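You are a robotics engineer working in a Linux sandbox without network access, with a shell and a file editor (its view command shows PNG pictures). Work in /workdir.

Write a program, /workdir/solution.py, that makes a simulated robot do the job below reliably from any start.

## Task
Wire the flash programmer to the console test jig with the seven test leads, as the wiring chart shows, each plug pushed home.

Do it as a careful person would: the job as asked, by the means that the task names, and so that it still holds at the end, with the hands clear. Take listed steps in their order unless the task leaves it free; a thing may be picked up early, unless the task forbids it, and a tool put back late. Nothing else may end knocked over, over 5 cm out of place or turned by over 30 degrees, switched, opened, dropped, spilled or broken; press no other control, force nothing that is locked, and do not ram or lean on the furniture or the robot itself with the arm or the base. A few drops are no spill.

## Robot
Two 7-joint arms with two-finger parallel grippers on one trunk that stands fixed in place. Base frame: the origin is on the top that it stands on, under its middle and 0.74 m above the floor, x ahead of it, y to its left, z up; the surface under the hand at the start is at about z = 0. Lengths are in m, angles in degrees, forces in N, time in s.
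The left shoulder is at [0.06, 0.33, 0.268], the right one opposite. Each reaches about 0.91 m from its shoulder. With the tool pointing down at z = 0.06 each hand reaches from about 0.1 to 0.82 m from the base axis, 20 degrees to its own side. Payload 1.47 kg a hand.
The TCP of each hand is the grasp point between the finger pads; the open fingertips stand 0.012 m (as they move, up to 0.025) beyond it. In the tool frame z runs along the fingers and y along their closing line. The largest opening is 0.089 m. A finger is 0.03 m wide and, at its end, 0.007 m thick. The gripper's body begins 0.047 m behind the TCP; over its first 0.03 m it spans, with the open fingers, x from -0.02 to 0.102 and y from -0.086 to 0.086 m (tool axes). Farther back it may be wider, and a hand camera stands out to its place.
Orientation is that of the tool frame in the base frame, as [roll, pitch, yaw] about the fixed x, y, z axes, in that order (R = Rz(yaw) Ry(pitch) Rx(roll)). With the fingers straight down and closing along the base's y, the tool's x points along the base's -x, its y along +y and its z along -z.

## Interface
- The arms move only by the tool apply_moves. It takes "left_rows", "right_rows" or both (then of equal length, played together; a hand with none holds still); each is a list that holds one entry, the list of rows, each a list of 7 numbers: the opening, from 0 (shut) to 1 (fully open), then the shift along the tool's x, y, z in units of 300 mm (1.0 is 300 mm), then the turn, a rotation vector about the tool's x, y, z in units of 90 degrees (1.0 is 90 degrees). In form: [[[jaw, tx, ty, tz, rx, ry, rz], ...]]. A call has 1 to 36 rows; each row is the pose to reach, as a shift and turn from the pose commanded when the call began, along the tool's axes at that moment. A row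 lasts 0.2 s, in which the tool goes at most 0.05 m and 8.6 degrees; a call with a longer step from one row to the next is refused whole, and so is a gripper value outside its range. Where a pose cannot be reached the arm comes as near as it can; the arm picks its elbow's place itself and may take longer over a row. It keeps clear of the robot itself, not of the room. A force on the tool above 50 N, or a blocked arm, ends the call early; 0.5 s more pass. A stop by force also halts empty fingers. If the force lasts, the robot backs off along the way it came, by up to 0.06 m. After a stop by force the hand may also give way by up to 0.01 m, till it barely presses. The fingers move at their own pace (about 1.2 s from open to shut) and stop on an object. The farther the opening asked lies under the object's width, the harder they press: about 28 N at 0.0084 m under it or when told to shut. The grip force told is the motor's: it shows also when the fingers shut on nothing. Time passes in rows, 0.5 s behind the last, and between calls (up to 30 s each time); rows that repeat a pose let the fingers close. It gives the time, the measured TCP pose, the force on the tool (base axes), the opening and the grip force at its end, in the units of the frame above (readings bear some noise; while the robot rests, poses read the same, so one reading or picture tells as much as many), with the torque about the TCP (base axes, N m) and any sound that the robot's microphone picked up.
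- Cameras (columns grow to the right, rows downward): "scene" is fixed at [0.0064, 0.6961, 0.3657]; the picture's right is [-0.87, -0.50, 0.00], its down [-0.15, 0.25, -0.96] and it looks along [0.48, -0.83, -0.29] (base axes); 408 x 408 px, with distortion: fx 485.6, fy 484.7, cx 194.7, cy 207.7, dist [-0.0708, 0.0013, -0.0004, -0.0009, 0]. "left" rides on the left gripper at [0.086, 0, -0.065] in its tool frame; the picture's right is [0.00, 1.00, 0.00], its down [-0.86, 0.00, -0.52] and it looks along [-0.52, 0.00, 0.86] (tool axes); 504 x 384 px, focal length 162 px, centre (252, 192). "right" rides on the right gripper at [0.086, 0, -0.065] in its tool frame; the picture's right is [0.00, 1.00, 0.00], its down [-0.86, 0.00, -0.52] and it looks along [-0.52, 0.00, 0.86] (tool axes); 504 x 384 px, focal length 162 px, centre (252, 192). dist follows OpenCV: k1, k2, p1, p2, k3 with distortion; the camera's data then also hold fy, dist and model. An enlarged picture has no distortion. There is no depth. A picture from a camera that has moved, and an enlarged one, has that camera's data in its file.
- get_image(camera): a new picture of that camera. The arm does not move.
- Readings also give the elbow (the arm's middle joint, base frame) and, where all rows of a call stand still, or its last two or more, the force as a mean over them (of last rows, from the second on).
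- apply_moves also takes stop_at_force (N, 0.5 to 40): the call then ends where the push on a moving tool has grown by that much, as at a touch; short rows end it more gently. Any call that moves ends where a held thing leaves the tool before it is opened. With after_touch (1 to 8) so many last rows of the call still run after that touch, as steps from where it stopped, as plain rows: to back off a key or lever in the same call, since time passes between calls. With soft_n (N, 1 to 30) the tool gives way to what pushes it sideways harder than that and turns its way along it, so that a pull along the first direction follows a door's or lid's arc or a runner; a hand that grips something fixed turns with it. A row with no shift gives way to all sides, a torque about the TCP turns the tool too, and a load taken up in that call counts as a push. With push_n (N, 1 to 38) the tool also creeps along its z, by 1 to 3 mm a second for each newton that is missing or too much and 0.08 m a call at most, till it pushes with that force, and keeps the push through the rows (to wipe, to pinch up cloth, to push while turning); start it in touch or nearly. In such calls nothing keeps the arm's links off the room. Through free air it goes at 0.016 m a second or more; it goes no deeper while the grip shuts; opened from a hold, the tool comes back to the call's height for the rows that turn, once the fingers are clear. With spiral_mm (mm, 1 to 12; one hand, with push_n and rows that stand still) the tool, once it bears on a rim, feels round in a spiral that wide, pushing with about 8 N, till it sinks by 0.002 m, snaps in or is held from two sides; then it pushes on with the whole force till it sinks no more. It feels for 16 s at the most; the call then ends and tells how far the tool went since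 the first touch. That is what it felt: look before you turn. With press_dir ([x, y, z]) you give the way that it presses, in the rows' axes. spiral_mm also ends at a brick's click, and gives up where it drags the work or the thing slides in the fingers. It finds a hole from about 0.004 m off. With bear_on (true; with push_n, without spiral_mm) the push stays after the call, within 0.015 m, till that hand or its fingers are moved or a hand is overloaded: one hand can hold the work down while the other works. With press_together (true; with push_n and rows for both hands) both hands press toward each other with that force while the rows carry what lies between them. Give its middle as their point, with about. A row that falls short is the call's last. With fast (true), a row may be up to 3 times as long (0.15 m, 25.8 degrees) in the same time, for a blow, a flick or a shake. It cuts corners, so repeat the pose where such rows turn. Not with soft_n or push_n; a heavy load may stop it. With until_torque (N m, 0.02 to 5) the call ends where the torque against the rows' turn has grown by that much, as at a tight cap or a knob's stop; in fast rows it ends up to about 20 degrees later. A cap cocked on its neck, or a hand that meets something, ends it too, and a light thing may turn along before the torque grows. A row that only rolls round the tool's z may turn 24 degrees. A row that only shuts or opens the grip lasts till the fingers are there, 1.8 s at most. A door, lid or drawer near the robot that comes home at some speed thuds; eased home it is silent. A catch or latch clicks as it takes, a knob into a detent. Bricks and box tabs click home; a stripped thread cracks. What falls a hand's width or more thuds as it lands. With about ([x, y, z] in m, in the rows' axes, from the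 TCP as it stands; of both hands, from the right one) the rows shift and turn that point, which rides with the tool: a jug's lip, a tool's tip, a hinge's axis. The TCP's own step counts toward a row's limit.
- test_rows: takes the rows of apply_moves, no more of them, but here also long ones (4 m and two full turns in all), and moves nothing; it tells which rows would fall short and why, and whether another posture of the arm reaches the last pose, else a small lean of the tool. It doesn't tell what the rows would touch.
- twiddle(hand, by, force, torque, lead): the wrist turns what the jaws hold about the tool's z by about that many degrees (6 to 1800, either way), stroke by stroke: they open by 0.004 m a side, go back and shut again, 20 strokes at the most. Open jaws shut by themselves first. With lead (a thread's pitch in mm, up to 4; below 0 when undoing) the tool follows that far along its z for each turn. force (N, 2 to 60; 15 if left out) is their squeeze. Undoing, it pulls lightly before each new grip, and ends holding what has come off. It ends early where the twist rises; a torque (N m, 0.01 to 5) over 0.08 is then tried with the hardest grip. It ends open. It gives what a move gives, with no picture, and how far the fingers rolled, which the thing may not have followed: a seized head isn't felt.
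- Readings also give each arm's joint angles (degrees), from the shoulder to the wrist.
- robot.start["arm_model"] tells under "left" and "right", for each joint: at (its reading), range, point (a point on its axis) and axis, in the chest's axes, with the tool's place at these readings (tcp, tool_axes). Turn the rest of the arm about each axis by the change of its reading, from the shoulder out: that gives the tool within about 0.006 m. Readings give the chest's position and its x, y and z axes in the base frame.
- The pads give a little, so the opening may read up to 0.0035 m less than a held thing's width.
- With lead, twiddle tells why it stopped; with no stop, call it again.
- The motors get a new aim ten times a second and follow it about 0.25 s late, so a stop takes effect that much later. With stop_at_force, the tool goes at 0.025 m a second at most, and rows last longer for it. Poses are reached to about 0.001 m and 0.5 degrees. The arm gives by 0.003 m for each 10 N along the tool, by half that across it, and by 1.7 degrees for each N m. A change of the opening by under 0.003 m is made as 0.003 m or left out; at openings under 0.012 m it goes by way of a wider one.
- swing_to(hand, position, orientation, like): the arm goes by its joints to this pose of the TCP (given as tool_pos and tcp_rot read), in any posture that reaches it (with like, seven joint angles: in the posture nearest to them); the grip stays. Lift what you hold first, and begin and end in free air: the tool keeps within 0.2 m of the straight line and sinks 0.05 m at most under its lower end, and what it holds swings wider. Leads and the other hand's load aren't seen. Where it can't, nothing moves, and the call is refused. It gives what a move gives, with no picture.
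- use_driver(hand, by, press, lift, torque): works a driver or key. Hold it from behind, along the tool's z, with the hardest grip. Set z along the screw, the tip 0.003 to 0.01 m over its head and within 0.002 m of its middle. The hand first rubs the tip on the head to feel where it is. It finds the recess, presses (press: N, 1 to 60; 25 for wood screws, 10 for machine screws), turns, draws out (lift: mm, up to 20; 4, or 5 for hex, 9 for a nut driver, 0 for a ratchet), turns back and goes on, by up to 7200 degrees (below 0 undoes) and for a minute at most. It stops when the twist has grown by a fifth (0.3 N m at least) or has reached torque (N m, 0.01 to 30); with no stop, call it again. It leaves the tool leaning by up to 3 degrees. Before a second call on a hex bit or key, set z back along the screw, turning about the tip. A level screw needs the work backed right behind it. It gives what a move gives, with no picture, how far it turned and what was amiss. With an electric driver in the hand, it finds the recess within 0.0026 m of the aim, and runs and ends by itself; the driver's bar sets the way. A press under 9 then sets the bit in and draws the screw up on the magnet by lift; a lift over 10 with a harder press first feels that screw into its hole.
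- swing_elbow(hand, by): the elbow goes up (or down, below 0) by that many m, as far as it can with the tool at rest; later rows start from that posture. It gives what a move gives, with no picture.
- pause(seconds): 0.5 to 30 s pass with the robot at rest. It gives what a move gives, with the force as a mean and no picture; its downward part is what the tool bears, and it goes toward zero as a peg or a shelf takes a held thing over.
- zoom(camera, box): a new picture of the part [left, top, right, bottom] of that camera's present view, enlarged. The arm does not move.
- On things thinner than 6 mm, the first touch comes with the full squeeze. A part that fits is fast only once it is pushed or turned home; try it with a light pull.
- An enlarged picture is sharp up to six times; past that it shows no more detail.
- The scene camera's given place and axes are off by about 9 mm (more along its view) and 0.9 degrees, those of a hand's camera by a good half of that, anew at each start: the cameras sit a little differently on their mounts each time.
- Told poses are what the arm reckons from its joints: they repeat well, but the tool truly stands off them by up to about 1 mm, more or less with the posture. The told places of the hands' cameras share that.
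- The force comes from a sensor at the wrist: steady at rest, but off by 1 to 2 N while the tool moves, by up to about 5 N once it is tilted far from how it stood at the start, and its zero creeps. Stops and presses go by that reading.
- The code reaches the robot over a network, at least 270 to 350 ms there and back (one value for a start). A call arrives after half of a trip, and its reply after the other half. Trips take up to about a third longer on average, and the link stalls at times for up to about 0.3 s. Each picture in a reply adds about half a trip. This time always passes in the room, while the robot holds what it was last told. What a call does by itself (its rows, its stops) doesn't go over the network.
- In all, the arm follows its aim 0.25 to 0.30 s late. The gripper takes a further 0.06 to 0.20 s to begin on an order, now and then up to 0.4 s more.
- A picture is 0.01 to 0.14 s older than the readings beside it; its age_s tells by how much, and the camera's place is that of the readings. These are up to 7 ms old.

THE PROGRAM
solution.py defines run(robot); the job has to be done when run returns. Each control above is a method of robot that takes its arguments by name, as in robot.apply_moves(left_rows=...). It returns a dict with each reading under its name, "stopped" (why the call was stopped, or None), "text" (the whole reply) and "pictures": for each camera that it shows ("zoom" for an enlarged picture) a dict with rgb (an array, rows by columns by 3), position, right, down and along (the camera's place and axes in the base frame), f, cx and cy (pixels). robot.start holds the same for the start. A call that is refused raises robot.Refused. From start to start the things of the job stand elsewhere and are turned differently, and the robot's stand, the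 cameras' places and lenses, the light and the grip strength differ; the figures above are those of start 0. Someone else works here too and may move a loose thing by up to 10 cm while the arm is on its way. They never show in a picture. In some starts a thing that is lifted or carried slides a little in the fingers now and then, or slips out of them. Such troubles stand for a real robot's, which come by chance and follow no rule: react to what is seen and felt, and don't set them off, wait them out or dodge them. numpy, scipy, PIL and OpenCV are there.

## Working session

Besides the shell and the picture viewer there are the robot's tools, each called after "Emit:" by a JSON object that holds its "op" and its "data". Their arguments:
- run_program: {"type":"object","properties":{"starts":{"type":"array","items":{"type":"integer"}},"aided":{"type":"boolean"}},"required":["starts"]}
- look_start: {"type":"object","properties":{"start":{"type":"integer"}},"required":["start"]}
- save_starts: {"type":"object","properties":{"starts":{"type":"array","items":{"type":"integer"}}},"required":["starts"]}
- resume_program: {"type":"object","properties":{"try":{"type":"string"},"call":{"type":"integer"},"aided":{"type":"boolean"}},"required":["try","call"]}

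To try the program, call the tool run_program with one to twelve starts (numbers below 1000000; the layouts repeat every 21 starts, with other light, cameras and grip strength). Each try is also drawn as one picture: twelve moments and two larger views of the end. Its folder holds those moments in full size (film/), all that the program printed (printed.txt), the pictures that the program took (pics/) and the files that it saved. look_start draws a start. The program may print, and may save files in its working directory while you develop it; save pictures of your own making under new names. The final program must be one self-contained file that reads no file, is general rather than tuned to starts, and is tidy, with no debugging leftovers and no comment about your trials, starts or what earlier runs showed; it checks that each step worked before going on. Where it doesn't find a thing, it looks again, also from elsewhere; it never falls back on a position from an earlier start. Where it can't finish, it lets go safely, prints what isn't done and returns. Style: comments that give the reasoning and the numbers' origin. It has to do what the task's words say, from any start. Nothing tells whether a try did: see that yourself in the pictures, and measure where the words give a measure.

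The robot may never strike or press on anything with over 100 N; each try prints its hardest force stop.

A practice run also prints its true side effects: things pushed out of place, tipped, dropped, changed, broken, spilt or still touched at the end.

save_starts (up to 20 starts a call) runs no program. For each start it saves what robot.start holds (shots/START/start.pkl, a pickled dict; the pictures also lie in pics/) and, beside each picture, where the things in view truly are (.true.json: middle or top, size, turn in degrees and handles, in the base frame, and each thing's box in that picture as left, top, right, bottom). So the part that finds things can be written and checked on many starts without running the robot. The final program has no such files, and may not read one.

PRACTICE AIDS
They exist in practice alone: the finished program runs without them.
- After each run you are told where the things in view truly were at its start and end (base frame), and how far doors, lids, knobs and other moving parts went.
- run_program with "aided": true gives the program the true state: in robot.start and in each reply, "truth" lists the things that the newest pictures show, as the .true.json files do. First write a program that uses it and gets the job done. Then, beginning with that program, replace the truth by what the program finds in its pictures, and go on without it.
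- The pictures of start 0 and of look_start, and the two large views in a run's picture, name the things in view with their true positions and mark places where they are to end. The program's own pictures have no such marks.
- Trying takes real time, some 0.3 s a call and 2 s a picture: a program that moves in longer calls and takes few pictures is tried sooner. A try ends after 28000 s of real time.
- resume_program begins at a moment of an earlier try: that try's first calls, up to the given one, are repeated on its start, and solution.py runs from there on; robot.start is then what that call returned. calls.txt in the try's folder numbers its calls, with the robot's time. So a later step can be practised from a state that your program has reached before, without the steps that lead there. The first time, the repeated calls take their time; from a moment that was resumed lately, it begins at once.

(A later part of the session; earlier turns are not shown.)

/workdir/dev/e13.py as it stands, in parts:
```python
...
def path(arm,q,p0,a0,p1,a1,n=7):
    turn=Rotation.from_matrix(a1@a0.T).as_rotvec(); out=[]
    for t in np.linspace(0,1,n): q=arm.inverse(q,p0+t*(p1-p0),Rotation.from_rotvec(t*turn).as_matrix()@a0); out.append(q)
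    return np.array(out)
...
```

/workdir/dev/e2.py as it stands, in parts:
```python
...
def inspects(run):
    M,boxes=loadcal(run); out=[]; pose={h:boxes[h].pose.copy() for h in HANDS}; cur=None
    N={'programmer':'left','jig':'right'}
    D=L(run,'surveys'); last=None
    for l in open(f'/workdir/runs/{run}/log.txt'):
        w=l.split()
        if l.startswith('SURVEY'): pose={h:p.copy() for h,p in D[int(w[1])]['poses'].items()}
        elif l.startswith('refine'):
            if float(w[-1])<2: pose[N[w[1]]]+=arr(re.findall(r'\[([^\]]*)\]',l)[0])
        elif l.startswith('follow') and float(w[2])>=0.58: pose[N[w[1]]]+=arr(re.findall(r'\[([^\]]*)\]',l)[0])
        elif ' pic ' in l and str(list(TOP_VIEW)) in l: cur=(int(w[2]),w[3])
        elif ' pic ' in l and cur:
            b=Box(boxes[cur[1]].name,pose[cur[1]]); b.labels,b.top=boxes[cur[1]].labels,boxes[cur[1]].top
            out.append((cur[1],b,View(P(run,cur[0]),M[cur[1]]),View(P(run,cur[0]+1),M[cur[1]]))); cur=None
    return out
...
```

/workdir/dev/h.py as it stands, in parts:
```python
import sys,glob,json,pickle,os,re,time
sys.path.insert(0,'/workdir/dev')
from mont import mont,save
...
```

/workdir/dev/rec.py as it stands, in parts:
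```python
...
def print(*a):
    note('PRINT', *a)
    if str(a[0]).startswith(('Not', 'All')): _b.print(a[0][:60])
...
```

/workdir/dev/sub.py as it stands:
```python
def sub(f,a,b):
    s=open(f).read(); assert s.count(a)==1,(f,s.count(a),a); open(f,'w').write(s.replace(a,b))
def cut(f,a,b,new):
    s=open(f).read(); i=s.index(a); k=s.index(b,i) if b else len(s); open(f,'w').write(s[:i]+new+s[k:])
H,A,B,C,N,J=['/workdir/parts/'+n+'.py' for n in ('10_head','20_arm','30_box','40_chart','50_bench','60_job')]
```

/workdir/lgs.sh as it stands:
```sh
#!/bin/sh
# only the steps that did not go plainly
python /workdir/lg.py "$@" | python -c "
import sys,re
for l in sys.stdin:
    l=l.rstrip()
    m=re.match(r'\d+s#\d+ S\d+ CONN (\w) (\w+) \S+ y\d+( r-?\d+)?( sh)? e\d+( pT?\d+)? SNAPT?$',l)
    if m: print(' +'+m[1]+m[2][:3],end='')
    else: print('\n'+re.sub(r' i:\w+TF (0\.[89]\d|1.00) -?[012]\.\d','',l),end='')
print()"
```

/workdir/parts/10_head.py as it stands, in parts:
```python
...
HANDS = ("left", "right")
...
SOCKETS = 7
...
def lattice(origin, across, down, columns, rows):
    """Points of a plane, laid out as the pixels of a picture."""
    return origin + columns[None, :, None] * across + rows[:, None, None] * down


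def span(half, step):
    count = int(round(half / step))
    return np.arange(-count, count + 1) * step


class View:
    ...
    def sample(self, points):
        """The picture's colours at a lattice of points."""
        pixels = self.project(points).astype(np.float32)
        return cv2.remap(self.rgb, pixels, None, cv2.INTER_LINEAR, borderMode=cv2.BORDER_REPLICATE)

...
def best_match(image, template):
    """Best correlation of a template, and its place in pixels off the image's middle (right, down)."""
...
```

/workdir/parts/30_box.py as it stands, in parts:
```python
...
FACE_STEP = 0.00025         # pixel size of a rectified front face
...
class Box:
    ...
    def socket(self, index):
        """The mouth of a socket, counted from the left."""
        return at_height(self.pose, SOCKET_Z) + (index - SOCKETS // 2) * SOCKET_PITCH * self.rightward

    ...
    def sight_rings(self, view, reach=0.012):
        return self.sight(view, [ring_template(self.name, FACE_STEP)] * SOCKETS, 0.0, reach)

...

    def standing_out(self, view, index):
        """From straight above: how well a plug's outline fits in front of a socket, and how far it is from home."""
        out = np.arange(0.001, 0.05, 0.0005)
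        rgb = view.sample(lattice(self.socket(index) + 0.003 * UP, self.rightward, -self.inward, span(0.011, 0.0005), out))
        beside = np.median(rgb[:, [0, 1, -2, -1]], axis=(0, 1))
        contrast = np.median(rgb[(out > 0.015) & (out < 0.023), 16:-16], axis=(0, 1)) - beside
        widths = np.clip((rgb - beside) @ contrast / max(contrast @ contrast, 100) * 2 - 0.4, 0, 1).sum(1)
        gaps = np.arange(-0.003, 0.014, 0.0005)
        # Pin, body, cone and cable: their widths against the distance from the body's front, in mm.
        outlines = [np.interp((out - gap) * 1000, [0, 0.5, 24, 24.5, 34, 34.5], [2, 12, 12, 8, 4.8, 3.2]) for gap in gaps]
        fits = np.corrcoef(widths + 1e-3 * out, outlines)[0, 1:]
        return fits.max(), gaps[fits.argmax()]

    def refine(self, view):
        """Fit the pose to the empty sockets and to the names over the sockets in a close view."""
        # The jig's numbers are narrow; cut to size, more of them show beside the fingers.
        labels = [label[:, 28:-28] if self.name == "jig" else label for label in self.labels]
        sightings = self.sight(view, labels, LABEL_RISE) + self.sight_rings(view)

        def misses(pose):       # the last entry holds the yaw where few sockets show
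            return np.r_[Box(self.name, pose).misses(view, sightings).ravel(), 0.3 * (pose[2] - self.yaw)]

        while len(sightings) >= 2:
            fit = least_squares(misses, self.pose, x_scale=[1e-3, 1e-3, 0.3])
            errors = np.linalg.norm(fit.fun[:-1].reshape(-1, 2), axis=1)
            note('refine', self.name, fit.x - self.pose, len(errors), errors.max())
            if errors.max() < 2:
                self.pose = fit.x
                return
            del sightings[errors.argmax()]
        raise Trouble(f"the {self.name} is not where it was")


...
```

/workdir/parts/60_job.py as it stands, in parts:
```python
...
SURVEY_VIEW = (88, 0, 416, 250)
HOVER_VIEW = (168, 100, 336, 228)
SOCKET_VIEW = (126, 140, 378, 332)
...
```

View /workdir/view/a.png

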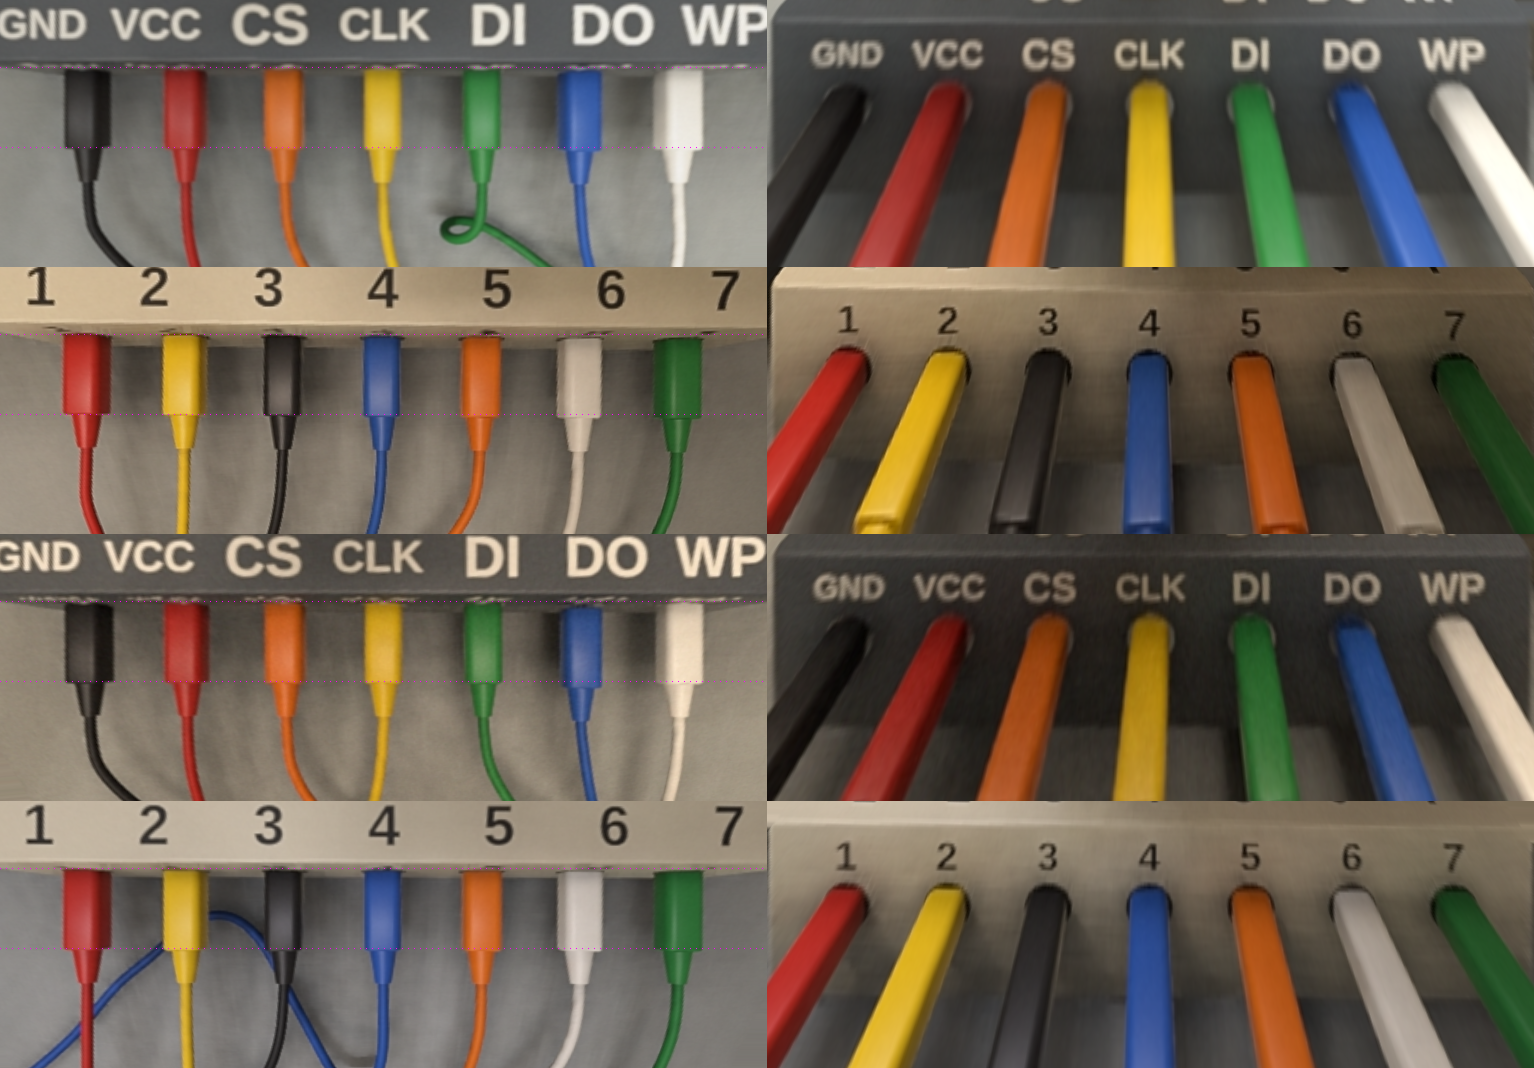

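```bash
cd /workdir && python - <<'EOF'
import sys; sys.path.insert(0,'/workdir/dev')
from sub import *
cut(B,"    def standing_out(self, view, index):","    def refine",'''    def standing_out(self, view, index):
        """From straight above: how well a plug's outline fits in front of a socket, and how far it is from home.

        Only sharp edges count, so neither the plug's colour nor the soft shadows under it matter.
        """
        def edges(image):
            slopes = np.gradient(np.atleast_3d(cv2.GaussianBlur(image.astype(np.float32), (0, 0), 1.2)), axis=(0, 1))
            return np.tanh(np.dstack([np.linalg.norm(slope, axis=2) for slope in slopes]) / 8) ** 2

        out, across = np.arange(0.008, 0.052, FACE_STEP), span(0.011, FACE_STEP)
        widening = 1 + 0.09 * abs(index - SOCKETS // 2)         # the outer plugs show a flank as well
        image = edges(view.sample(lattice(self.socket(index), widening * self.rightward, -self.inward, across, out)))
        # Half widths of body, cone and cable against the distance from the box's face, in mm.
        outline = np.interp(out * 1000, [24, 24.2, 34, 34.2], [5.7, 3.4, 2.1, 1.6])
        score, (_, down) = best_match(image, edges(40 * (np.abs(across) * 1000 < outline[:, None]))[12:-44, 8:-8])
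        return score, (down + (44 - 12) / 2) * FACE_STEP

''')
EOF
cat > dev/e3.py <<'EOF'
from dev.e2 import *
for d in sorted(glob.glob('runs/018*')):
    r=d[5:]
    for h,b,top,face in inspects(r)[:6 if r[-3:] in('108','112','109') else 2]:
        b.refine(face)
        res=np.array([b.standing_out(top,i) for i in range(7)])
        print(r[-3:],h[0],' '.join('%.2f'%x for x in res[:,0]),'|',' '.join('%5.1f'%(x*1000) for x in res[:,1]),[i for i,_,_ in b.sight_rings(face,0.004)])
EOF
python -m dev.e3
```

```text
105 l 0.64 0.57 0.56 0.62 0.54 0.54 0.57 |  -0.3  -0.3  -0.2   1.2  -0.2  -0.4  -0.2 []
105 r 0.57 0.52 0.44 0.53 0.57 0.68 0.64 |  -0.3  -0.3  -0.2  -0.1  -0.1  -0.2  -0.2 []
106 l 0.62 0.61 0.57 0.63 0.56 0.56 0.52 |  -0.3  -0.3  -0.2  -0.1  -0.2  -0.3  -0.4 []
106 r 0.57 0.51 0.48 0.52 0.55 0.64 0.61 |  -0.5  -0.5  -0.4  -0.4  -0.5  -0.5  -0.6 []
107 l 0.62 0.54 0.58 0.62 0.51 0.50 0.48 |   0.0  -0.0   0.2   0.3   0.2  -0.1   0.0 []
107 r 0.48 0.43 0.46 0.51 0.53 0.65 0.64 |  -0.4  -0.5  -0.3  -0.2  -0.1  -0.3  -0.4 []
108 l 0.69 0.62 0.61 0.64 0.55 0.59 0.64 |  -0.4  -0.2  -0.1   0.1   0.1   0.3  -0.1 []
108 r 0.56 0.51 0.32 0.37 0.59 0.67 0.64 |   0.1   0.1   0.6   0.5   0.1  -0.0  -0.3 []
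108 l 0.68 0.62 0.61 0.63 0.10 0.60 0.64 |  -0.2  -0.1   0.1   0.2  11.0   0.4   0.0 [4]
108 r 0.56 0.52 0.32 0.37 0.60 0.66 0.62 |  -0.3  -0.2   0.2   0.1  -0.3  -0.3  -0.6 []
108 l 0.65 0.61 0.59 0.62 0.51 0.56 0.63 |  -0.3  -0.2  -0.0   0.1   0.7   0.4  -0.2 []
108 r 0.58 0.52 0.33 0.39 0.60 0.67 0.63 |  -0.5  -0.5  -0.1  -0.1  -0.5  -0.6  -0.9 []
109 l 0.65 0.53 0.54 0.60 0.53 0.54 0.55 |   0.1   0.1   0.2   0.4   0.5   0.1   0.3 []
109 r 0.59 0.51 0.46 0.51 0.59 0.70 0.63 |  -0.5  -0.5  -0.3  -0.3  -0.4  -0.4  -0.4 []
109 l 0.69 0.57 0.58 0.63 0.56 0.57 0.55 |  -0.2  -0.2  -0.0   0.1   0.1  -0.1  -0.2 []
109 r 0.60 0.51 0.46 0.10 0.59 0.70 0.65 |  -0.2  -0.2   0.0   3.9  -0.1  -0.1   0.0 [3]
110 l 0.66 0.59 0.57 0.64 0.55 0.59 0.58 |  -0.4  -0.3  -0.2  -0.1  -0.1  -0.2  -0.0 []
110 r 0.57 0.50 0.50 0.56 0.57 0.62 0.63 |  -0.6  -0.2   0.5  -0.1  -0.1  -0.1  -0.2 []
111 l 0.50 0.43 0.51 0.63 0.56 0.55 0.51 |  -0.2  -0.3  -0.1  -0.0   0.0  -0.2   0.8 []
111 r 0.57 0.52 0.43 0.55 0.58 0.65 0.62 |  -0.4  -0.4   0.2   0.1  -0.1  -0.2  -0.1 []
112 l 0.61 0.59 0.56 0.62 0.52 0.56 0.57 |  -0.1  -0.1  -0.0   0.1   0.1   1.3  -0.0 []
112 r 0.60 0.52 0.48 0.54 0.59 0.65 0.61 |  -0.5  -0.3  -0.3  -0.0  -0.3  -0.3  -0.3 []
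112 l 0.64 0.60 0.57 0.65 0.54 0.10 0.57 |  -0.3  -0.4  -0.1  -0.1  -0.0   3.5  -0.3 [5]
112 r 0.61 0.51 0.48 0.55 0.61 0.66 0.57 |  -0.3  -0.1  -0.0   0.2  -0.0   0.0  -0.1 []
112 l 0.62 0.60 0.57 0.63 0.50 0.49 0.47 |  -0.0  -0.2   0.0   0.1   0.2  -0.1  -0.1 []
112 r 0.60 0.50 0.50 0.54 0.61 0.66 0.58 |  -0.3  -0.1  -0.0   0.2  -0.1  -0.1  -0.2 []
113 l 0.58 0.60 0.58 0.68 0.60 0.66 0.62 |   0.2   0.1   0.2   0.3   0.2   0.1   0.3 []
113 r 0.62 0.53 0.49 0.56 0.61 0.69 0.65 |  -0.1  -0.1  -0.0   0.1  -0.0  -0.2  -0.1 []
114 l 0.65 0.62 0.52 0.66 0.59 0.54 0.53 |  -0.5  -0.3  -0.0   0.1  -0.1   0.3   0.3 []
114 r 0.63 0.51 0.50 0.55 0.62 0.57 0.66 |  -0.5  -0.4  -0.3   0.2  -0.2  -0.2  -0.2 []
115 l 0.59 0.54 0.57 0.58 0.51 0.53 0.64 |  -0.2  -0.2   0.0   0.2  -0.1  -0.3  -0.1 []
115 r 0.55 0.52 0.44 0.53 0.57 0.67 0.63 |  -0.4  -0.4  -0.2  -0.1  -0.2  -0.2  -0.3 []
116 l 0.52 0.58 0.60 0.65 0.60 0.56 0.55 |   0.0  -0.4  -0.2  -0.1   0.3   0.1  -0.2 []
116 r 0.53 0.49 0.36 0.55 0.61 0.66 0.63 |  -0.4  -0.4   0.0  -0.1  -0.2  -0.2  -0.2 []
```

```bash
cd /workdir && ./lgs.sh 018_start105 018_start106 018_start107 018_start110 018_start111 018_start113 018_start114 018_start115 | sed 's/ i:[a-zA-Z]* [0-9.]* [-0-9.]*//g'
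```

```text
== 018_start105 t=838 real=1815 +rora +lora +lblu +rblu +lbla +rbla
323s#134 S6 CONN l yellow 0.316,0.054 y84 e5 p8 p9 p(-6)14 SNAP(-12) +lred
422s#173 S8 ng:yelcro DRAW r yellow 0.280,-0.269 ->0.31,-0.22 +ryel +rwhi +lwhi +lgre
658s#263 S13 ng:grerea DRAW r green 0.211,-0.259 ->0.25,-0.21 +rgre
754s#298 S15 CONN r red 0.172,-0.211 y216 r-10 sh e4 e5 SNAPT !!All fourteen plugs are home.
== 018_start106 t=735 real=1563 !!Looking again: chart could not be read +lblu +lora +rblu +rora +rbla +lbla +lred +rred +rwhi +lyel +ryel +lwhi +rgre
669s#270 S13 CONN l green 0.191,0.140 y114 e7 SNAP !!All fourteen plugs are home.
== 018_start107 t=925 real=1927 +lblu +rora +rblu +lbla
224s#98 S4 ng:orarea DRAW r orange 0.347,-0.117 ->0.35,0.06 !!orange lead did not come along +rbla
305s#130 S6 uns:ora S7 CONN l orange 0.414,0.095 y114 r-10 sh e6 SNAP +rwhi
407s#169 S9 uns:whi S10 CONN r yellow 0.273,-0.349 y270 e7 SNAPT +lyel
519s#212 S12 uns:whi S13 CONN r red 0.239,-0.210 y282 e6 SNAPT
582s#237 S14 uns:whi S15 CONN l white 0.235,0.108 y96 e6 p11 SNAP
630s#254 S16 CONN l green 0.190,0.187 y96 sh !!plug in left hand does not look green put0.34,0.14 +lgre
718s#289 S18 ng:redrea DRAW l red 0.179,0.157 ->0.20,0.11 +lred
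812s#324 S20 ng:grerea DRAW r green 0.181,-0.186 ->0.27,-0.14
848s#337 S21 CONN r green 0.188,-0.226 y246 e6 SNAPT !!All fourteen plugs are home.
== 018_start110 t=855 real=1832 +rora +lora
131s#62 S2 CONN l blue 0.329,0.133 y84 r-10 sh e1 e1 e5 p9 p9 SNAP(-6) +lbla +rblu +ryel
352s#150 S6 uns:bla S7 CONN r black 0.276,-0.176 y294 sh e2 e1 e3 e5 p8 p9 p(-6)14 p(-12)18 SNAP(9) +lyel +lgre +lwhi +rwhi +lred +rred
740s#302 S14 ng:grerea DRAW r green 0.112,-0.125 ->0.18,-0.06 +rgre
  REFUSED swing_to it found no way there; nothing moved !!Beginning anew: it found no way there; nothing moved !!All fourteen plugs are home.
== 018_start111 t=1094 real=2463
36s#26 S0 ng:ora DRAW r orange 0.335,0.056 ->0.29,0.05
60s#35 S1 ng:ora DRAW r orange 0.288,0.053 ->0.25,0.07 +lbla +rora
176s#81 S4 CONN l orange 0.333,0.230 y60 sh e7 p12 p12 p(9)10 p(18)8 p(-8)19 !!plug did not snap into programmer put0.25,0.19 +rbla +lblu
326s#141 S7 ng:blu DRAW r blue 0.324,-0.021 ->0.26,0.07
352s#150 S8 ng:blucov DRAW l blue 0.206,0.147 ->0.28,0.23 !!blue lead did not come along +lwhi
435s#181 S10 ng:blucov DRAW l blue 0.315,0.261 ->0.32,0.22 !!left fingers shut to 0.0 mm
459s#189 S11 ng:blucov DRAW l blue 0.284,0.234 ->0.32,0.21 +rwhi +rblu
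MOVED? programmer 0.9349 [-0.0248 -0.0437  7.5   ] +lora +lyel +ryel +rred
795s#322 S18 ng:redcro DRAW l red 0.186,0.194 ->0.23,0.15 +lred
886s#357 S20 ng:grerea DRAW l green 0.160,0.167 ->0.17,0.09
922s#370 S21 CONN l green 0.166,0.147 y90
  REFUSED swing_to it found no way there; nothing moved !!it found no way there; nothing moved +lgre
983s#395 S23 ng:grerea DRAW r green 0.161,-0.172 ->0.21,-0.05
1022s#408 S24 CONN r green 0.165,-0.157 y276 e5 SNAPT !!All fourteen plugs are home.
== 018_start113 t=1083 real=2324
40s#26 S0 ng:oracro CONN l white 0.378,0.197 y78 r-10 sh e7 SNAP
88s#44 S1 ng:oracro DRAW l orange 0.362,0.151 ->0.30,0.29 +lora +rblu +rwhi +lblu +rora
352s#143 S7 CONN r black 0.237,-0.046 y270 sh !!black plug is no longer there
366s#149 S8 CONN r black 0.237,-0.046 y270 sh !!black plug is no longer there
380s#155 S9 ng:bla CONN l black 0.217,0.391 y102 e5 SNAPT
440s#177 S10 ng:bla DRAW l black 0.237,0.186 ->0.28,0.17
474s#190 S11 ng:bla DRAW l black 0.269,0.217 ->0.31,0.22
497s#199 S12 ng:bla DRAW l black 0.234,0.175 ->0.28,0.17
520s#208 S13 ng:bla DRAW l black 0.266,0.223 ->0.31,0.21
543s#217 S14 ng:blacov DRAW r black 0.244,-0.012 ->0.23,0.03 +rbla +ryel +lyel +lred +rred
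826s#324 S20 ng:grerea DRAW l green 0.165,0.177 ->0.20,0.09 +lgre
922s#359 S22 CONN r green 0.156,-0.178 y252 e-0 e-2 e-1 e-1 e-1 e0 e1 pT12 pT15 p(-6)T17 p(-12)T20 p(9)T14 !!plug did not snap into jig put0.30,-0.15
MOVED? jig 0.8681 [ 0.0067 -0.0049  6.    ]
1018s#399 S23 CONN r green 0.299,-0.151 y294 e6 SNAP !!All fourteen plugs are home.
== 018_start114 t=945 real=2459
36s#26 S0 ng:blu DRAW l blue 0.409,0.071 ->0.21,0.05 +rora +lwhi
160s#71 S3 ng:blucov CONN r blue 0.355,-0.114 y330 sh e7 p9 p11 SNAP(9)
208s#91 S4 ng:blucov DRAW l blue 0.294,0.092 ->0.28,-0.02
234s#100 S5 ng:oracov DRAW l orange 0.323,0.104 ->0.29,0.06 +rbla +lbla
349s#145 S8 CONN l blue 0.361,0.098 y18 sh e5 p10 p11 p(9)11 p(18)8 p(-8)19 !!plug did not snap into programmer put0.36,0.22
408s#169 S9 ng:oracov DRAW l orange 0.287,0.020 ->0.33,-0.03
432s#178 S10 CONN l orange 0.429,0.133 y24 sh <left the tool#185> !!stopped in row 1 (left hand): held thing left tool; commanded pose is now measured one put0.34,0.18 +lblu
504s#208 S12 ng:ora DRAW l orange 0.286,0.025 ->0.24,-0.07 !!orange lead did not come along
527s#217 S13 CONN l orange 0.366,0.117 y12 sh e3 e3 e3 e6 p13 SNAP +rwhi +lyel +ryel +lred +rgre +rred
880s#359 S20 CONN l green 0.180,0.132 y108 e7 SNAP !!All fourteen plugs are home.
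== 018_start115 t=847 real=1817
40s#26 S0 ng:bla CONN r black 0.382,-0.389 y264 e7 SNAP
88s#44 S1 ng:bla DRAW l black 0.378,-0.057 ->0.22,-0.07
116s#53 S2 ng:oracov CONN r orange 0.389,-0.236 y270 e8 SNAP
163s#71 S3 ng:oracov DRAW l orange 0.398,0.116 ->0.36,0.05 +lbla +rblu +lblu +rwhi
374s#152 S8 ng:oracov DRAW l orange 0.346,0.040 ->0.34,-0.01
405s#166 S9 uns:ora S10 CONN l orange 0.369,0.064 y72 e6 SNAP
460s#187 S11 uns:whi S12 CONN l white 0.313,0.120 y78 e5 p11 SNAP +lred +ryel +lyel +lgre +rred
769s#302 S18 CONN r green 0.211,-0.293 y264 e6 SNAPT !!All fourteen plugs are home.
```

```bash
cd /workdir && cat > dev/pv.py <<'EOF'
from dev.h import *
# usage: run:call[,call..]  shows the pictures taken at or just after these calls
ims=[]
for a in sys.argv[1:]:
    r,cs=a.split(':'); run=os.path.basename(glob.glob(f'runs/{r.replace("_","_start")}')[0])
    pics=[(int(l.split()[0][1:]),int(l.split()[2]),l) for l in open(f'runs/{run}/log.txt') if ' pic ' in l]
    for c in cs.split(','):
        kind={'h':HOVER_VIEW,'s':SOCKET_VIEW,'v':SURVEY_VIEW}.get(c[-1]); c=int(c.rstrip('hsv'))
        n,k,l=[p for p in pics if p[0]>=c and (kind is None or str(list(kind)) in p[2])][0]
        im=P(run,k)['rgb'][::-1,::-1]; im=cv2.resize(im,(420,320),interpolation=cv2.INTER_AREA)
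        cv2.putText(im,f'{r} #{n}',(5,18),0,0.6,(255,0,255),2); ims.append(im)
while len(ims)%4 and len(ims)>4: ims.append(ims[0]*0)
cv2.imwrite('view/a.png',np.vstack([np.hstack(ims[i:i+4]) for i in range(0,len(ims),4)])[...,::-1])
EOF
python -m dev.pv 018_109:447h,447s,542h,542s 018_108:116h,116s,295s,311s 018_113:359h,359s,143h 018_107:254s; awk '/#447 /,/#470 /' runs/018_start109/log.txt | grep "^push\|^entry\|^eased\|^refine"; awk '/#359 /,/#385 /' runs/018_start113/log.txt | grep "^push\|^entry\|^eased\|^refine"
```

```text
refine jig [-0.0004 -0.0001 -0.2837] 4 0.2130
entry 3 0.0010 0.0040 -0.0001 0.0000 [-6.8   0.6   2.27]
entry 3 0.0040 0.0057 -0.0006 0.0043 [ 0.1  0.4 -0.3]
push 0 0.0100 0.0077 [-22.84   1.85   7.14]  
push 0 0.0140 0.0081 [-30.73   0.59   9.41]  
push 9 0.0120 0.0062 [-18.31   2.47  -3.66]  
push 18 0.0120 0.0065 [-13.35   0.63  -5.47]  
push -8 0.0120 0.0168 [ -8.56   1.69 -14.67]  
eased 0.0163 [ 1.81 -0.05 -3.26]
refine jig [0.0008 0.0014 0.2123] 2 0.4140
entry 6 0.0010 -0.0002 0.0008 0.0011 [-0.5 -1.9 -0.1]
entry 6 0.0040 -0.0018 0.0002 0.0046 [-0.3  0.3  0. ]
entry 6 -0.0020 -0.0011 -0.0005 -0.0018 [0.1 0.3 0. ]
entry 6 -0.0050 -0.0008 -0.0005 -0.0053 [-0.5  0.3  0.3]
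entry 6 0.0070 -0.0007 -0.0001 0.0067 [-1.1  0.5 -0.3]
entry 6 -0.0080 0.0001 0.0000 -0.0079 [ 0.1  0.3 -0.2]
entry 6 -0.0080 0.0006 -0.0000 -0.0079 [-1.2  0.4  0.4]
```

View /workdir/view/a.png

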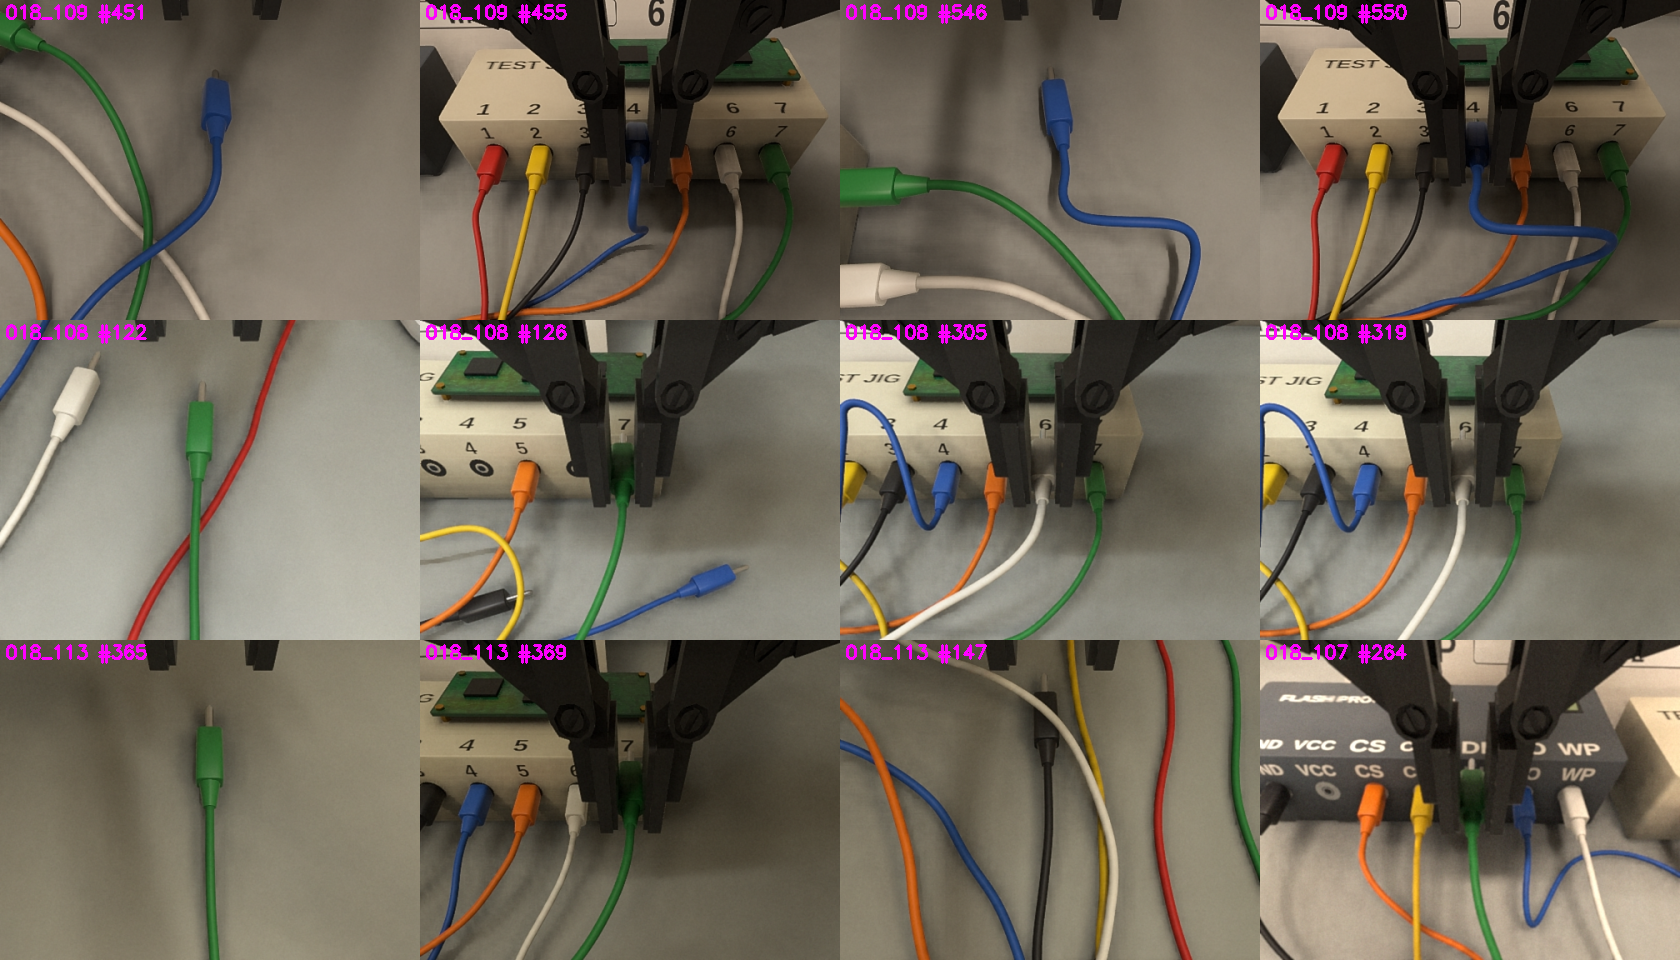

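```bash
cd /workdir && awk '/#365 /,/#374 /' runs/018_start113/log.txt | cut -c1-260 | sed 's/real=[0-9]* cpu [0-9.]*//'; awk '/#125 /,/#129 /' runs/018_start108/log.txt | cut -c1-260| sed 's/real=[0-9]* cpu [0-9.]*//'; echo; for r in runs/018*; do grep "^refine\|^entry\|^push" $r/log.txt | grep -B2 -A0 "^push 0 0.0100.* T" | grep "^refine\|^entry" | tr '\n' ' ' | sed 's/refine/\nrefine/g; s/  */ /g' | cut -c1-130; done
```

```text
  #365 pic 92 right [168, 100, 336, 228] cpu 0.0
hover [(np.float32(0.99775356), array([ 0.1564, -0.1799,  0.0055]), np.float64(252.0))]
fit [ 0.1569 -0.1786  0.0055] 252.5442
  #366 apply r t=940.2  [0.16, -0.1708, 0.0278] [-179.9, -0.1, 72.6] F [0.1, 0.3, 0.1] w 0.0189 el -0.2280 j [-135, -30, 108] 
  #367 apply r t=942.1  [0.1602, -0.1708, 0.0272] [-179.9, -0.1, 72.6] F [0.18, 0.27, 0.04] w 0.0109 el -0.2280 j [-135, -30, 108] 
  #368 apply r t=946.5  [0.332, -0.1344, 0.087] [-180.0, 0.1, 172.9] F [-0.1, 0.3, 0.0] w 0.0112 el -0.1999 j [-154, -45, 16] 
  #369 pic 93 right [126, 140, 378, 332] cpu 0.0
refine jig [0.0008 0.0014 0.2123] 2 0.4140
colour 124.8464 0.7168 0.3750
  #370 apply r t=949.8  [0.3386, -0.1336, 0.0519] [180.0, 0.1, 173.9] F [0.1, 0.2, 0.1] w 0.0112 el -0.1821 j [-148, -41, 8] 
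  #371 apply r t=952.1  [0.3452, -0.1349, 0.0522] [-179.7, -0.2, 173.6] F [-0.5, -1.9, -0.1] w 0.0112 el -0.1779 j [-147, -42, 7] ['stopped in row 7 (right hand): the force on the tool changed by as much as was asked; the commanded pose now l'
entry 6 0.0010 -0.0002 0.0008 0.0011 [-0.5 -1.9 -0.1]
  #372 apply r t=953.3  [0.3409, -0.1323, 0.0522] [-179.8, -0.2, 173.8] F [0.2, 0.2, 0.1] w 0.0112 el -0.1791 j [-147, -42, 8] 
  #373 apply r t=955.6  [0.3437, -0.1341, 0.0557] [-179.7, -0.2, 173.9] F [-0.3, 0.3, 0.0] w 0.0112 el -0.1791 j [-147, -43, 7] ['stopped in row 7 (right hand): the force on the tool changed by as much as was asked; the commanded pose now l']
entry 6 0.0040 -0.0018 0.0002 0.0046 [-0.3  0.3  0. ]
  #374 apply r t=956.8  [0.3408, -0.1338, 0.0545] [179.9, 0.1, 173.9] F [0.2, 0.2, 0.0] w 0.0112 el -0.1811 j [-147, -42, 7] 
  #125 apply r t=302.6  [0.3257, -0.234, 0.0867] [-179.7, 0.0, 174.3] F [0.3, 0.5, -0.2] w 0.0112 el -0.2520 j [-161, -40, 4] 
  #126 pic 36 right [126, 140, 378, 332] cpu 0.0
refine jig [0.0006 0.0006 0.1043] 4 0.8242
colour 127.6973 0.6567 0.4338
  #127 apply r t=305.8  [0.3321, -0.2343, 0.0547] [179.8, -0.2, 174.7] F [0.5, 0.4, -0.1] w 0.0109 el -0.2319 j [-151, -37, -7] 
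  #128 apply r t=308.1  [0.3375, -0.235, 0.0544] [179.9, -0.3, 174.6] F [-0.8, -1.6, 0.0] w 0.0112 el -0.2320 j [-152, -37, -7] ['stopped in row 7 (right hand): the force on the tool changed by as much as was asked; the commanded pose now l']
entry 6 0.0010 -0.0009 0.0005 0.0008 [-0.8 -1.6  0. ]
  #129 apply r t=309.2  [0.3342, -0.2334, 0.0544] [179.8, -0.2, 174.8] F [0.4, 0.3, -0.1] w 0.0112 el -0.2332 j [-152, -37, -7] 


refine jig [ 0.0004 0.0004 -0.2443] 2 0.1588 entry 5 0.0010 0.0066 0.0013 0.0008 [-5.07 -3.61 -0.47] 
refine jig [0.001 0.0003 0.5321] 2 0.3201 entry 6 0.0010 0.0059 0.0011 0.0003 [-4.58 -1.29 -0.35] entry 0 0.0010 0.0041 0.0003 0.0

refine programmer [-0.0007 0.0002 -0.4953] 3 0.2801 entry 6 0.0010 0.0060 -0.0000 0.0008 [-4.04 0.56 -0.78] 
refine jig [-0.0005 0.0011 -0.2014] 2 0.3559 entry 6 0.0010 0.0060 0.0008 0.0004 [-3.97 -0.73 -1.36] 

refine jig [-0.0009 -0.0006 -0.5585] 3 0.1741 entry 1 0.0010 0.0066 -0.0003 -0.0001 [-4.11 0.02 -1.33] 
refine jig [ 0.0007 -0.0006 0.9362] 3 0.0723 entry 0 0.0010 0.0063 0.0003 0.0006 [-3.68 0.86 -1.54] 
refine programmer [-0.0005 -0.0007 0.1524] 2 0.0777 entry 1 0.0010 0.0053 0.0003 0.0003 [-4.7 -0.23 -0.3 ] 
refine jig [-0.0003 0.0001 0.1484] 3 0.4057 entry 6 0.0010 0.0062 0.0004 0.0006 [-5.81 -0.77 1.17] 
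entry 6 -0.0020 -0.0025 0.0003 -0.0024 [ 0.1 0.6 -0.2] entry 6 -0.0050 0.0006 -0.0007 -0.0048 [ 0.3 0.3 -0.2] 
refine programmer [ 0.0012 -0.0006 -0.0522] 4 0.2081 entry 0 0.0010 0.0073 0.0001 0.0007 [-4.02 -0.69 0.97] 
refine programmer [-0.0001 -0.0011 0.0087] 5 0.2400 entry 6 0.0010 0.0051 -0.0003 -0.0001 [-6.6 0.6 -0.43] 
refine jig [ 0.0015 -0.0007 -0.3376] 3 0.2155 entry 0 0.0010 0.0058 0.0001 0.0008 [-5. 0.63 0.59] 
refine programmer [ 0.0002 -0.0012 0.1469] 4 0.1444 entry 4 0.0010 0.0072 -0.0003 0.0008 [-5. 1.77 0.61] 

refine jig [0.0001 0.0009 0.0327] 3 0.3540 entry 6 0.0010 0.0052 -0.0000 0.0004 [-5.4 1.05 0.18] 
refine jig [-0.0004 0.0001 -0.0587] 3 0.0478 entry 1 0.0010 0.0071 -0.0007 0.0001 [-3.63 0.49 -1.7 ] 

refine jig [-0.0011 0.0002 -0.2321] 3 0.2394 entry 1 0.0010 0.0056 -0.0002 0.0013 [-6.34 1.08 1.31] 
refine programmer [-0.0021 0.001 -0.0279] 6 0.5043 entry 4 0.0010 0.0055 -0.0001 0.0007 [-6.07 1.01 0.39] 
refine programmer [-0.0021 0.0005 -0.0885] 3 0.2962 entry 6 0.0010 0.0056 -0.0001 -0.0004 [-5.1 1.98 -2.23] 
refine jig [-0.0016 0.0016 -0.3623] 2 0.1571 entry 5 0.0010 0.0066 0.0005 0.0010 [-4.28 -2.2 1.29] 
refine jig [-0.0016 0.0003 -0.1887] 2 0.1190 entry 0 0.0010 0.0071 -0.0004 0.0008 [-4.58 0.87 1.31] 
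refine jig [-0.0016 0.0012 -0.1395] 2 0.2515 entry 6 0.0010 0.0065 0.0007 0.0009 [-4.28 -1.48 1.21] 

refine programmer [-0.0015 -0.0001 0.1072] 5 0.2295 entry 6 0.0010 0.0069 0.0004 0.0003 [-4.11 -0.58 0.43] 
refine jig [-0.0018 0.0004 -0.2024] 3 0.2433 entry 5 0.0010 0.0055 0.0003 0.0003 [-6.24 -0.31 -0.23] 
refine programmer [-0.0012 -0.0002 0.2785] 4 0.5264 entry 2 0.0010 0.0062 0.0002 0.0002 [-3. -1.7 -2.55] 
refine programmer [-0.0016 -0.0004 -0.0647] 5 0.3830 entry 3 0.0010 0.0052 0.0003 -0.0002 [-6.01 -1.1 -1.08] 
refine jig [-0.001 0.0005 -0.006 ] 2 0.0496 entry 0 0.0010 0.0071 0.0005 0.0004 [-4.87 -1.59 -0.18] 
refine programmer [-0.0011 -0.0003 -0.117 ] 3 0.1179 entry 1 0.0010 0.0065 0.0004 0.0004 [-3.64 -0.19 -2.31] 
refine programmer [-0.0017 -0.0001 0.0991] 3 0.3459 entry 4 0.0010 0.0066 0.0001 -0.0002 [-4.02 -0.24 -1.37] 
refine jig [-0.002 0.0004 -0.0049] 2 0.0446 entry 6 0.0010 0.0049 0.0000 0.0006 [-6.46 0.64 0.13] 

refine programmer [-0.0006 0.0002 0.11 ] 5 0.1753 entry 0 0.0010 0.0068 0.0001 0.0002 [-4.24 0.93 -0.54] 
refine jig [-0.0012 -0.0002 -0.4089] 3 0.3233 entry 0 0.0010 0.0060 -0.0001 0.0000 [-5.41 0.01 -1.13] 
refine programmer [-0.0011 0.0004 0.629 ] 5 0.2024 entry 1 0.0010 0.0068 0.0002 0.0007 [-2.98 -0.44 -0.91] 
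refine jig [-0.0019 -0.0005 -0.2758] 3 0.1509 entry 6 0.0010 0.0058 -0.0005 0.0002 [-4.79 -0.78 -0.55] 
refine programmer [-0.0001 0.0002 0.0356] 4 0.0447 entry 3 0.0010 0.0073 0.0000 0.0005 [-2.81 -0.14 -0.42] 

refine programmer [-0.0017 0.0008 0.2435] 4 0.3630 entry 0 0.0010 0.0054 0.0008 -0.0006 [-4.37 -0.28 -0.49] 
refine programmer [-0.0015 -0. 0.0452] 5 1.4133 entry 3 0.0010 0.0058 0.0002 0.0008 [-6.01 0.05 2.44] 
refine programmer [-0.0019 0.0005 0.2682] 3 0.3616 entry 1 0.0010 0.0071 0.0007 0.0006 [-3.47 -0.67 1.28] 
refine programmer [-0.0009 -0.0002 -0.2936] 3 1.0108 entry 4 0.0010 0.0078 0.0003 0.0004 [-3.58 1.38 1.22] entry 6 -0.0080 0.0001 

refine programmer [-0.0006 0.0006 -0.2927] 3 0.1178 entry 1 0.0010 0.0058 -0.0005 -0.0001 [-5.03 0.78 0.19] 
refine jig [-0.0019 0.0002 -0.4255] 2 0.1194 entry 6 0.0010 0.0065 0.0001 0.0005 [-4.72 -0.29 0.5 ] 

refine jig [-0. -0.0006 -0.7301] 2 0.3439 entry 1 0.0010 0.0067 -0.0014 0.0006 [-5.19 0.55 0.84] 
refine jig [ 0.0002 -0.0008 -0.7042] 2 0.3615 entry 0 0.0010 0.0063 -0.0014 0.0010 [-6.94 0.24 1.71] 
refine jig [ 0.0008 0.0016 -0.2265] 3 1.0934 entry 6 0.0010 0.0060 0.0007 0.0011 [-6.05 -2.24 1.82] 

refine jig [-0.0008 0.0007 0.5072] 2 0.2258 entry 6 0.0010 0.0073 0.0004 0.0008 [-4.07 -1.37 1.52] 
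refine programmer [ 0.0001 0.0005 -0.565 ] 4 0.0424 entry 3 0.0010 0.0069 -0.0007 0.0007 [-4.36 -0.21 2.16] 
```

```bash
cd /workdir && cat > dev/mv.py <<'EOF'
from dev.h import *
for d in sorted(glob.glob(f'runs/{sys.argv[1]}*')):
    r=d[5:]; D=L(r,'surveys'); s=''
    for k in range(1,len(D)):
        for h in HANDS:
            c=D[k]['poses'][h]-D[k-1]['poses'][h]
            if np.hypot(*c[:2])>0.004 or abs(c[2])>2: s+=f' S{k}{h[0]}({c[0]*1000:.0f},{c[1]*1000:.0f},{c[2]:.0f})'
    print(r[9:],s)
EOF
python -m dev.mv 018; python -m dev.sv 018_start111 11 12 13 14
```

```text
105 
106 
107  S14r(4,-0,3)
108  S7r(8,-4,6) S30l(-3,-4,2) S30r(-17,1,3)
109 
110 
111  S14l(-25,-44,8)
112  S4l(-11,3,-3)
113  S23r(8,-3,6)
114  S11l(-5,6,-3) S13l(-5,-4,0)
115 
116  S6l(-0,-20,7)
```

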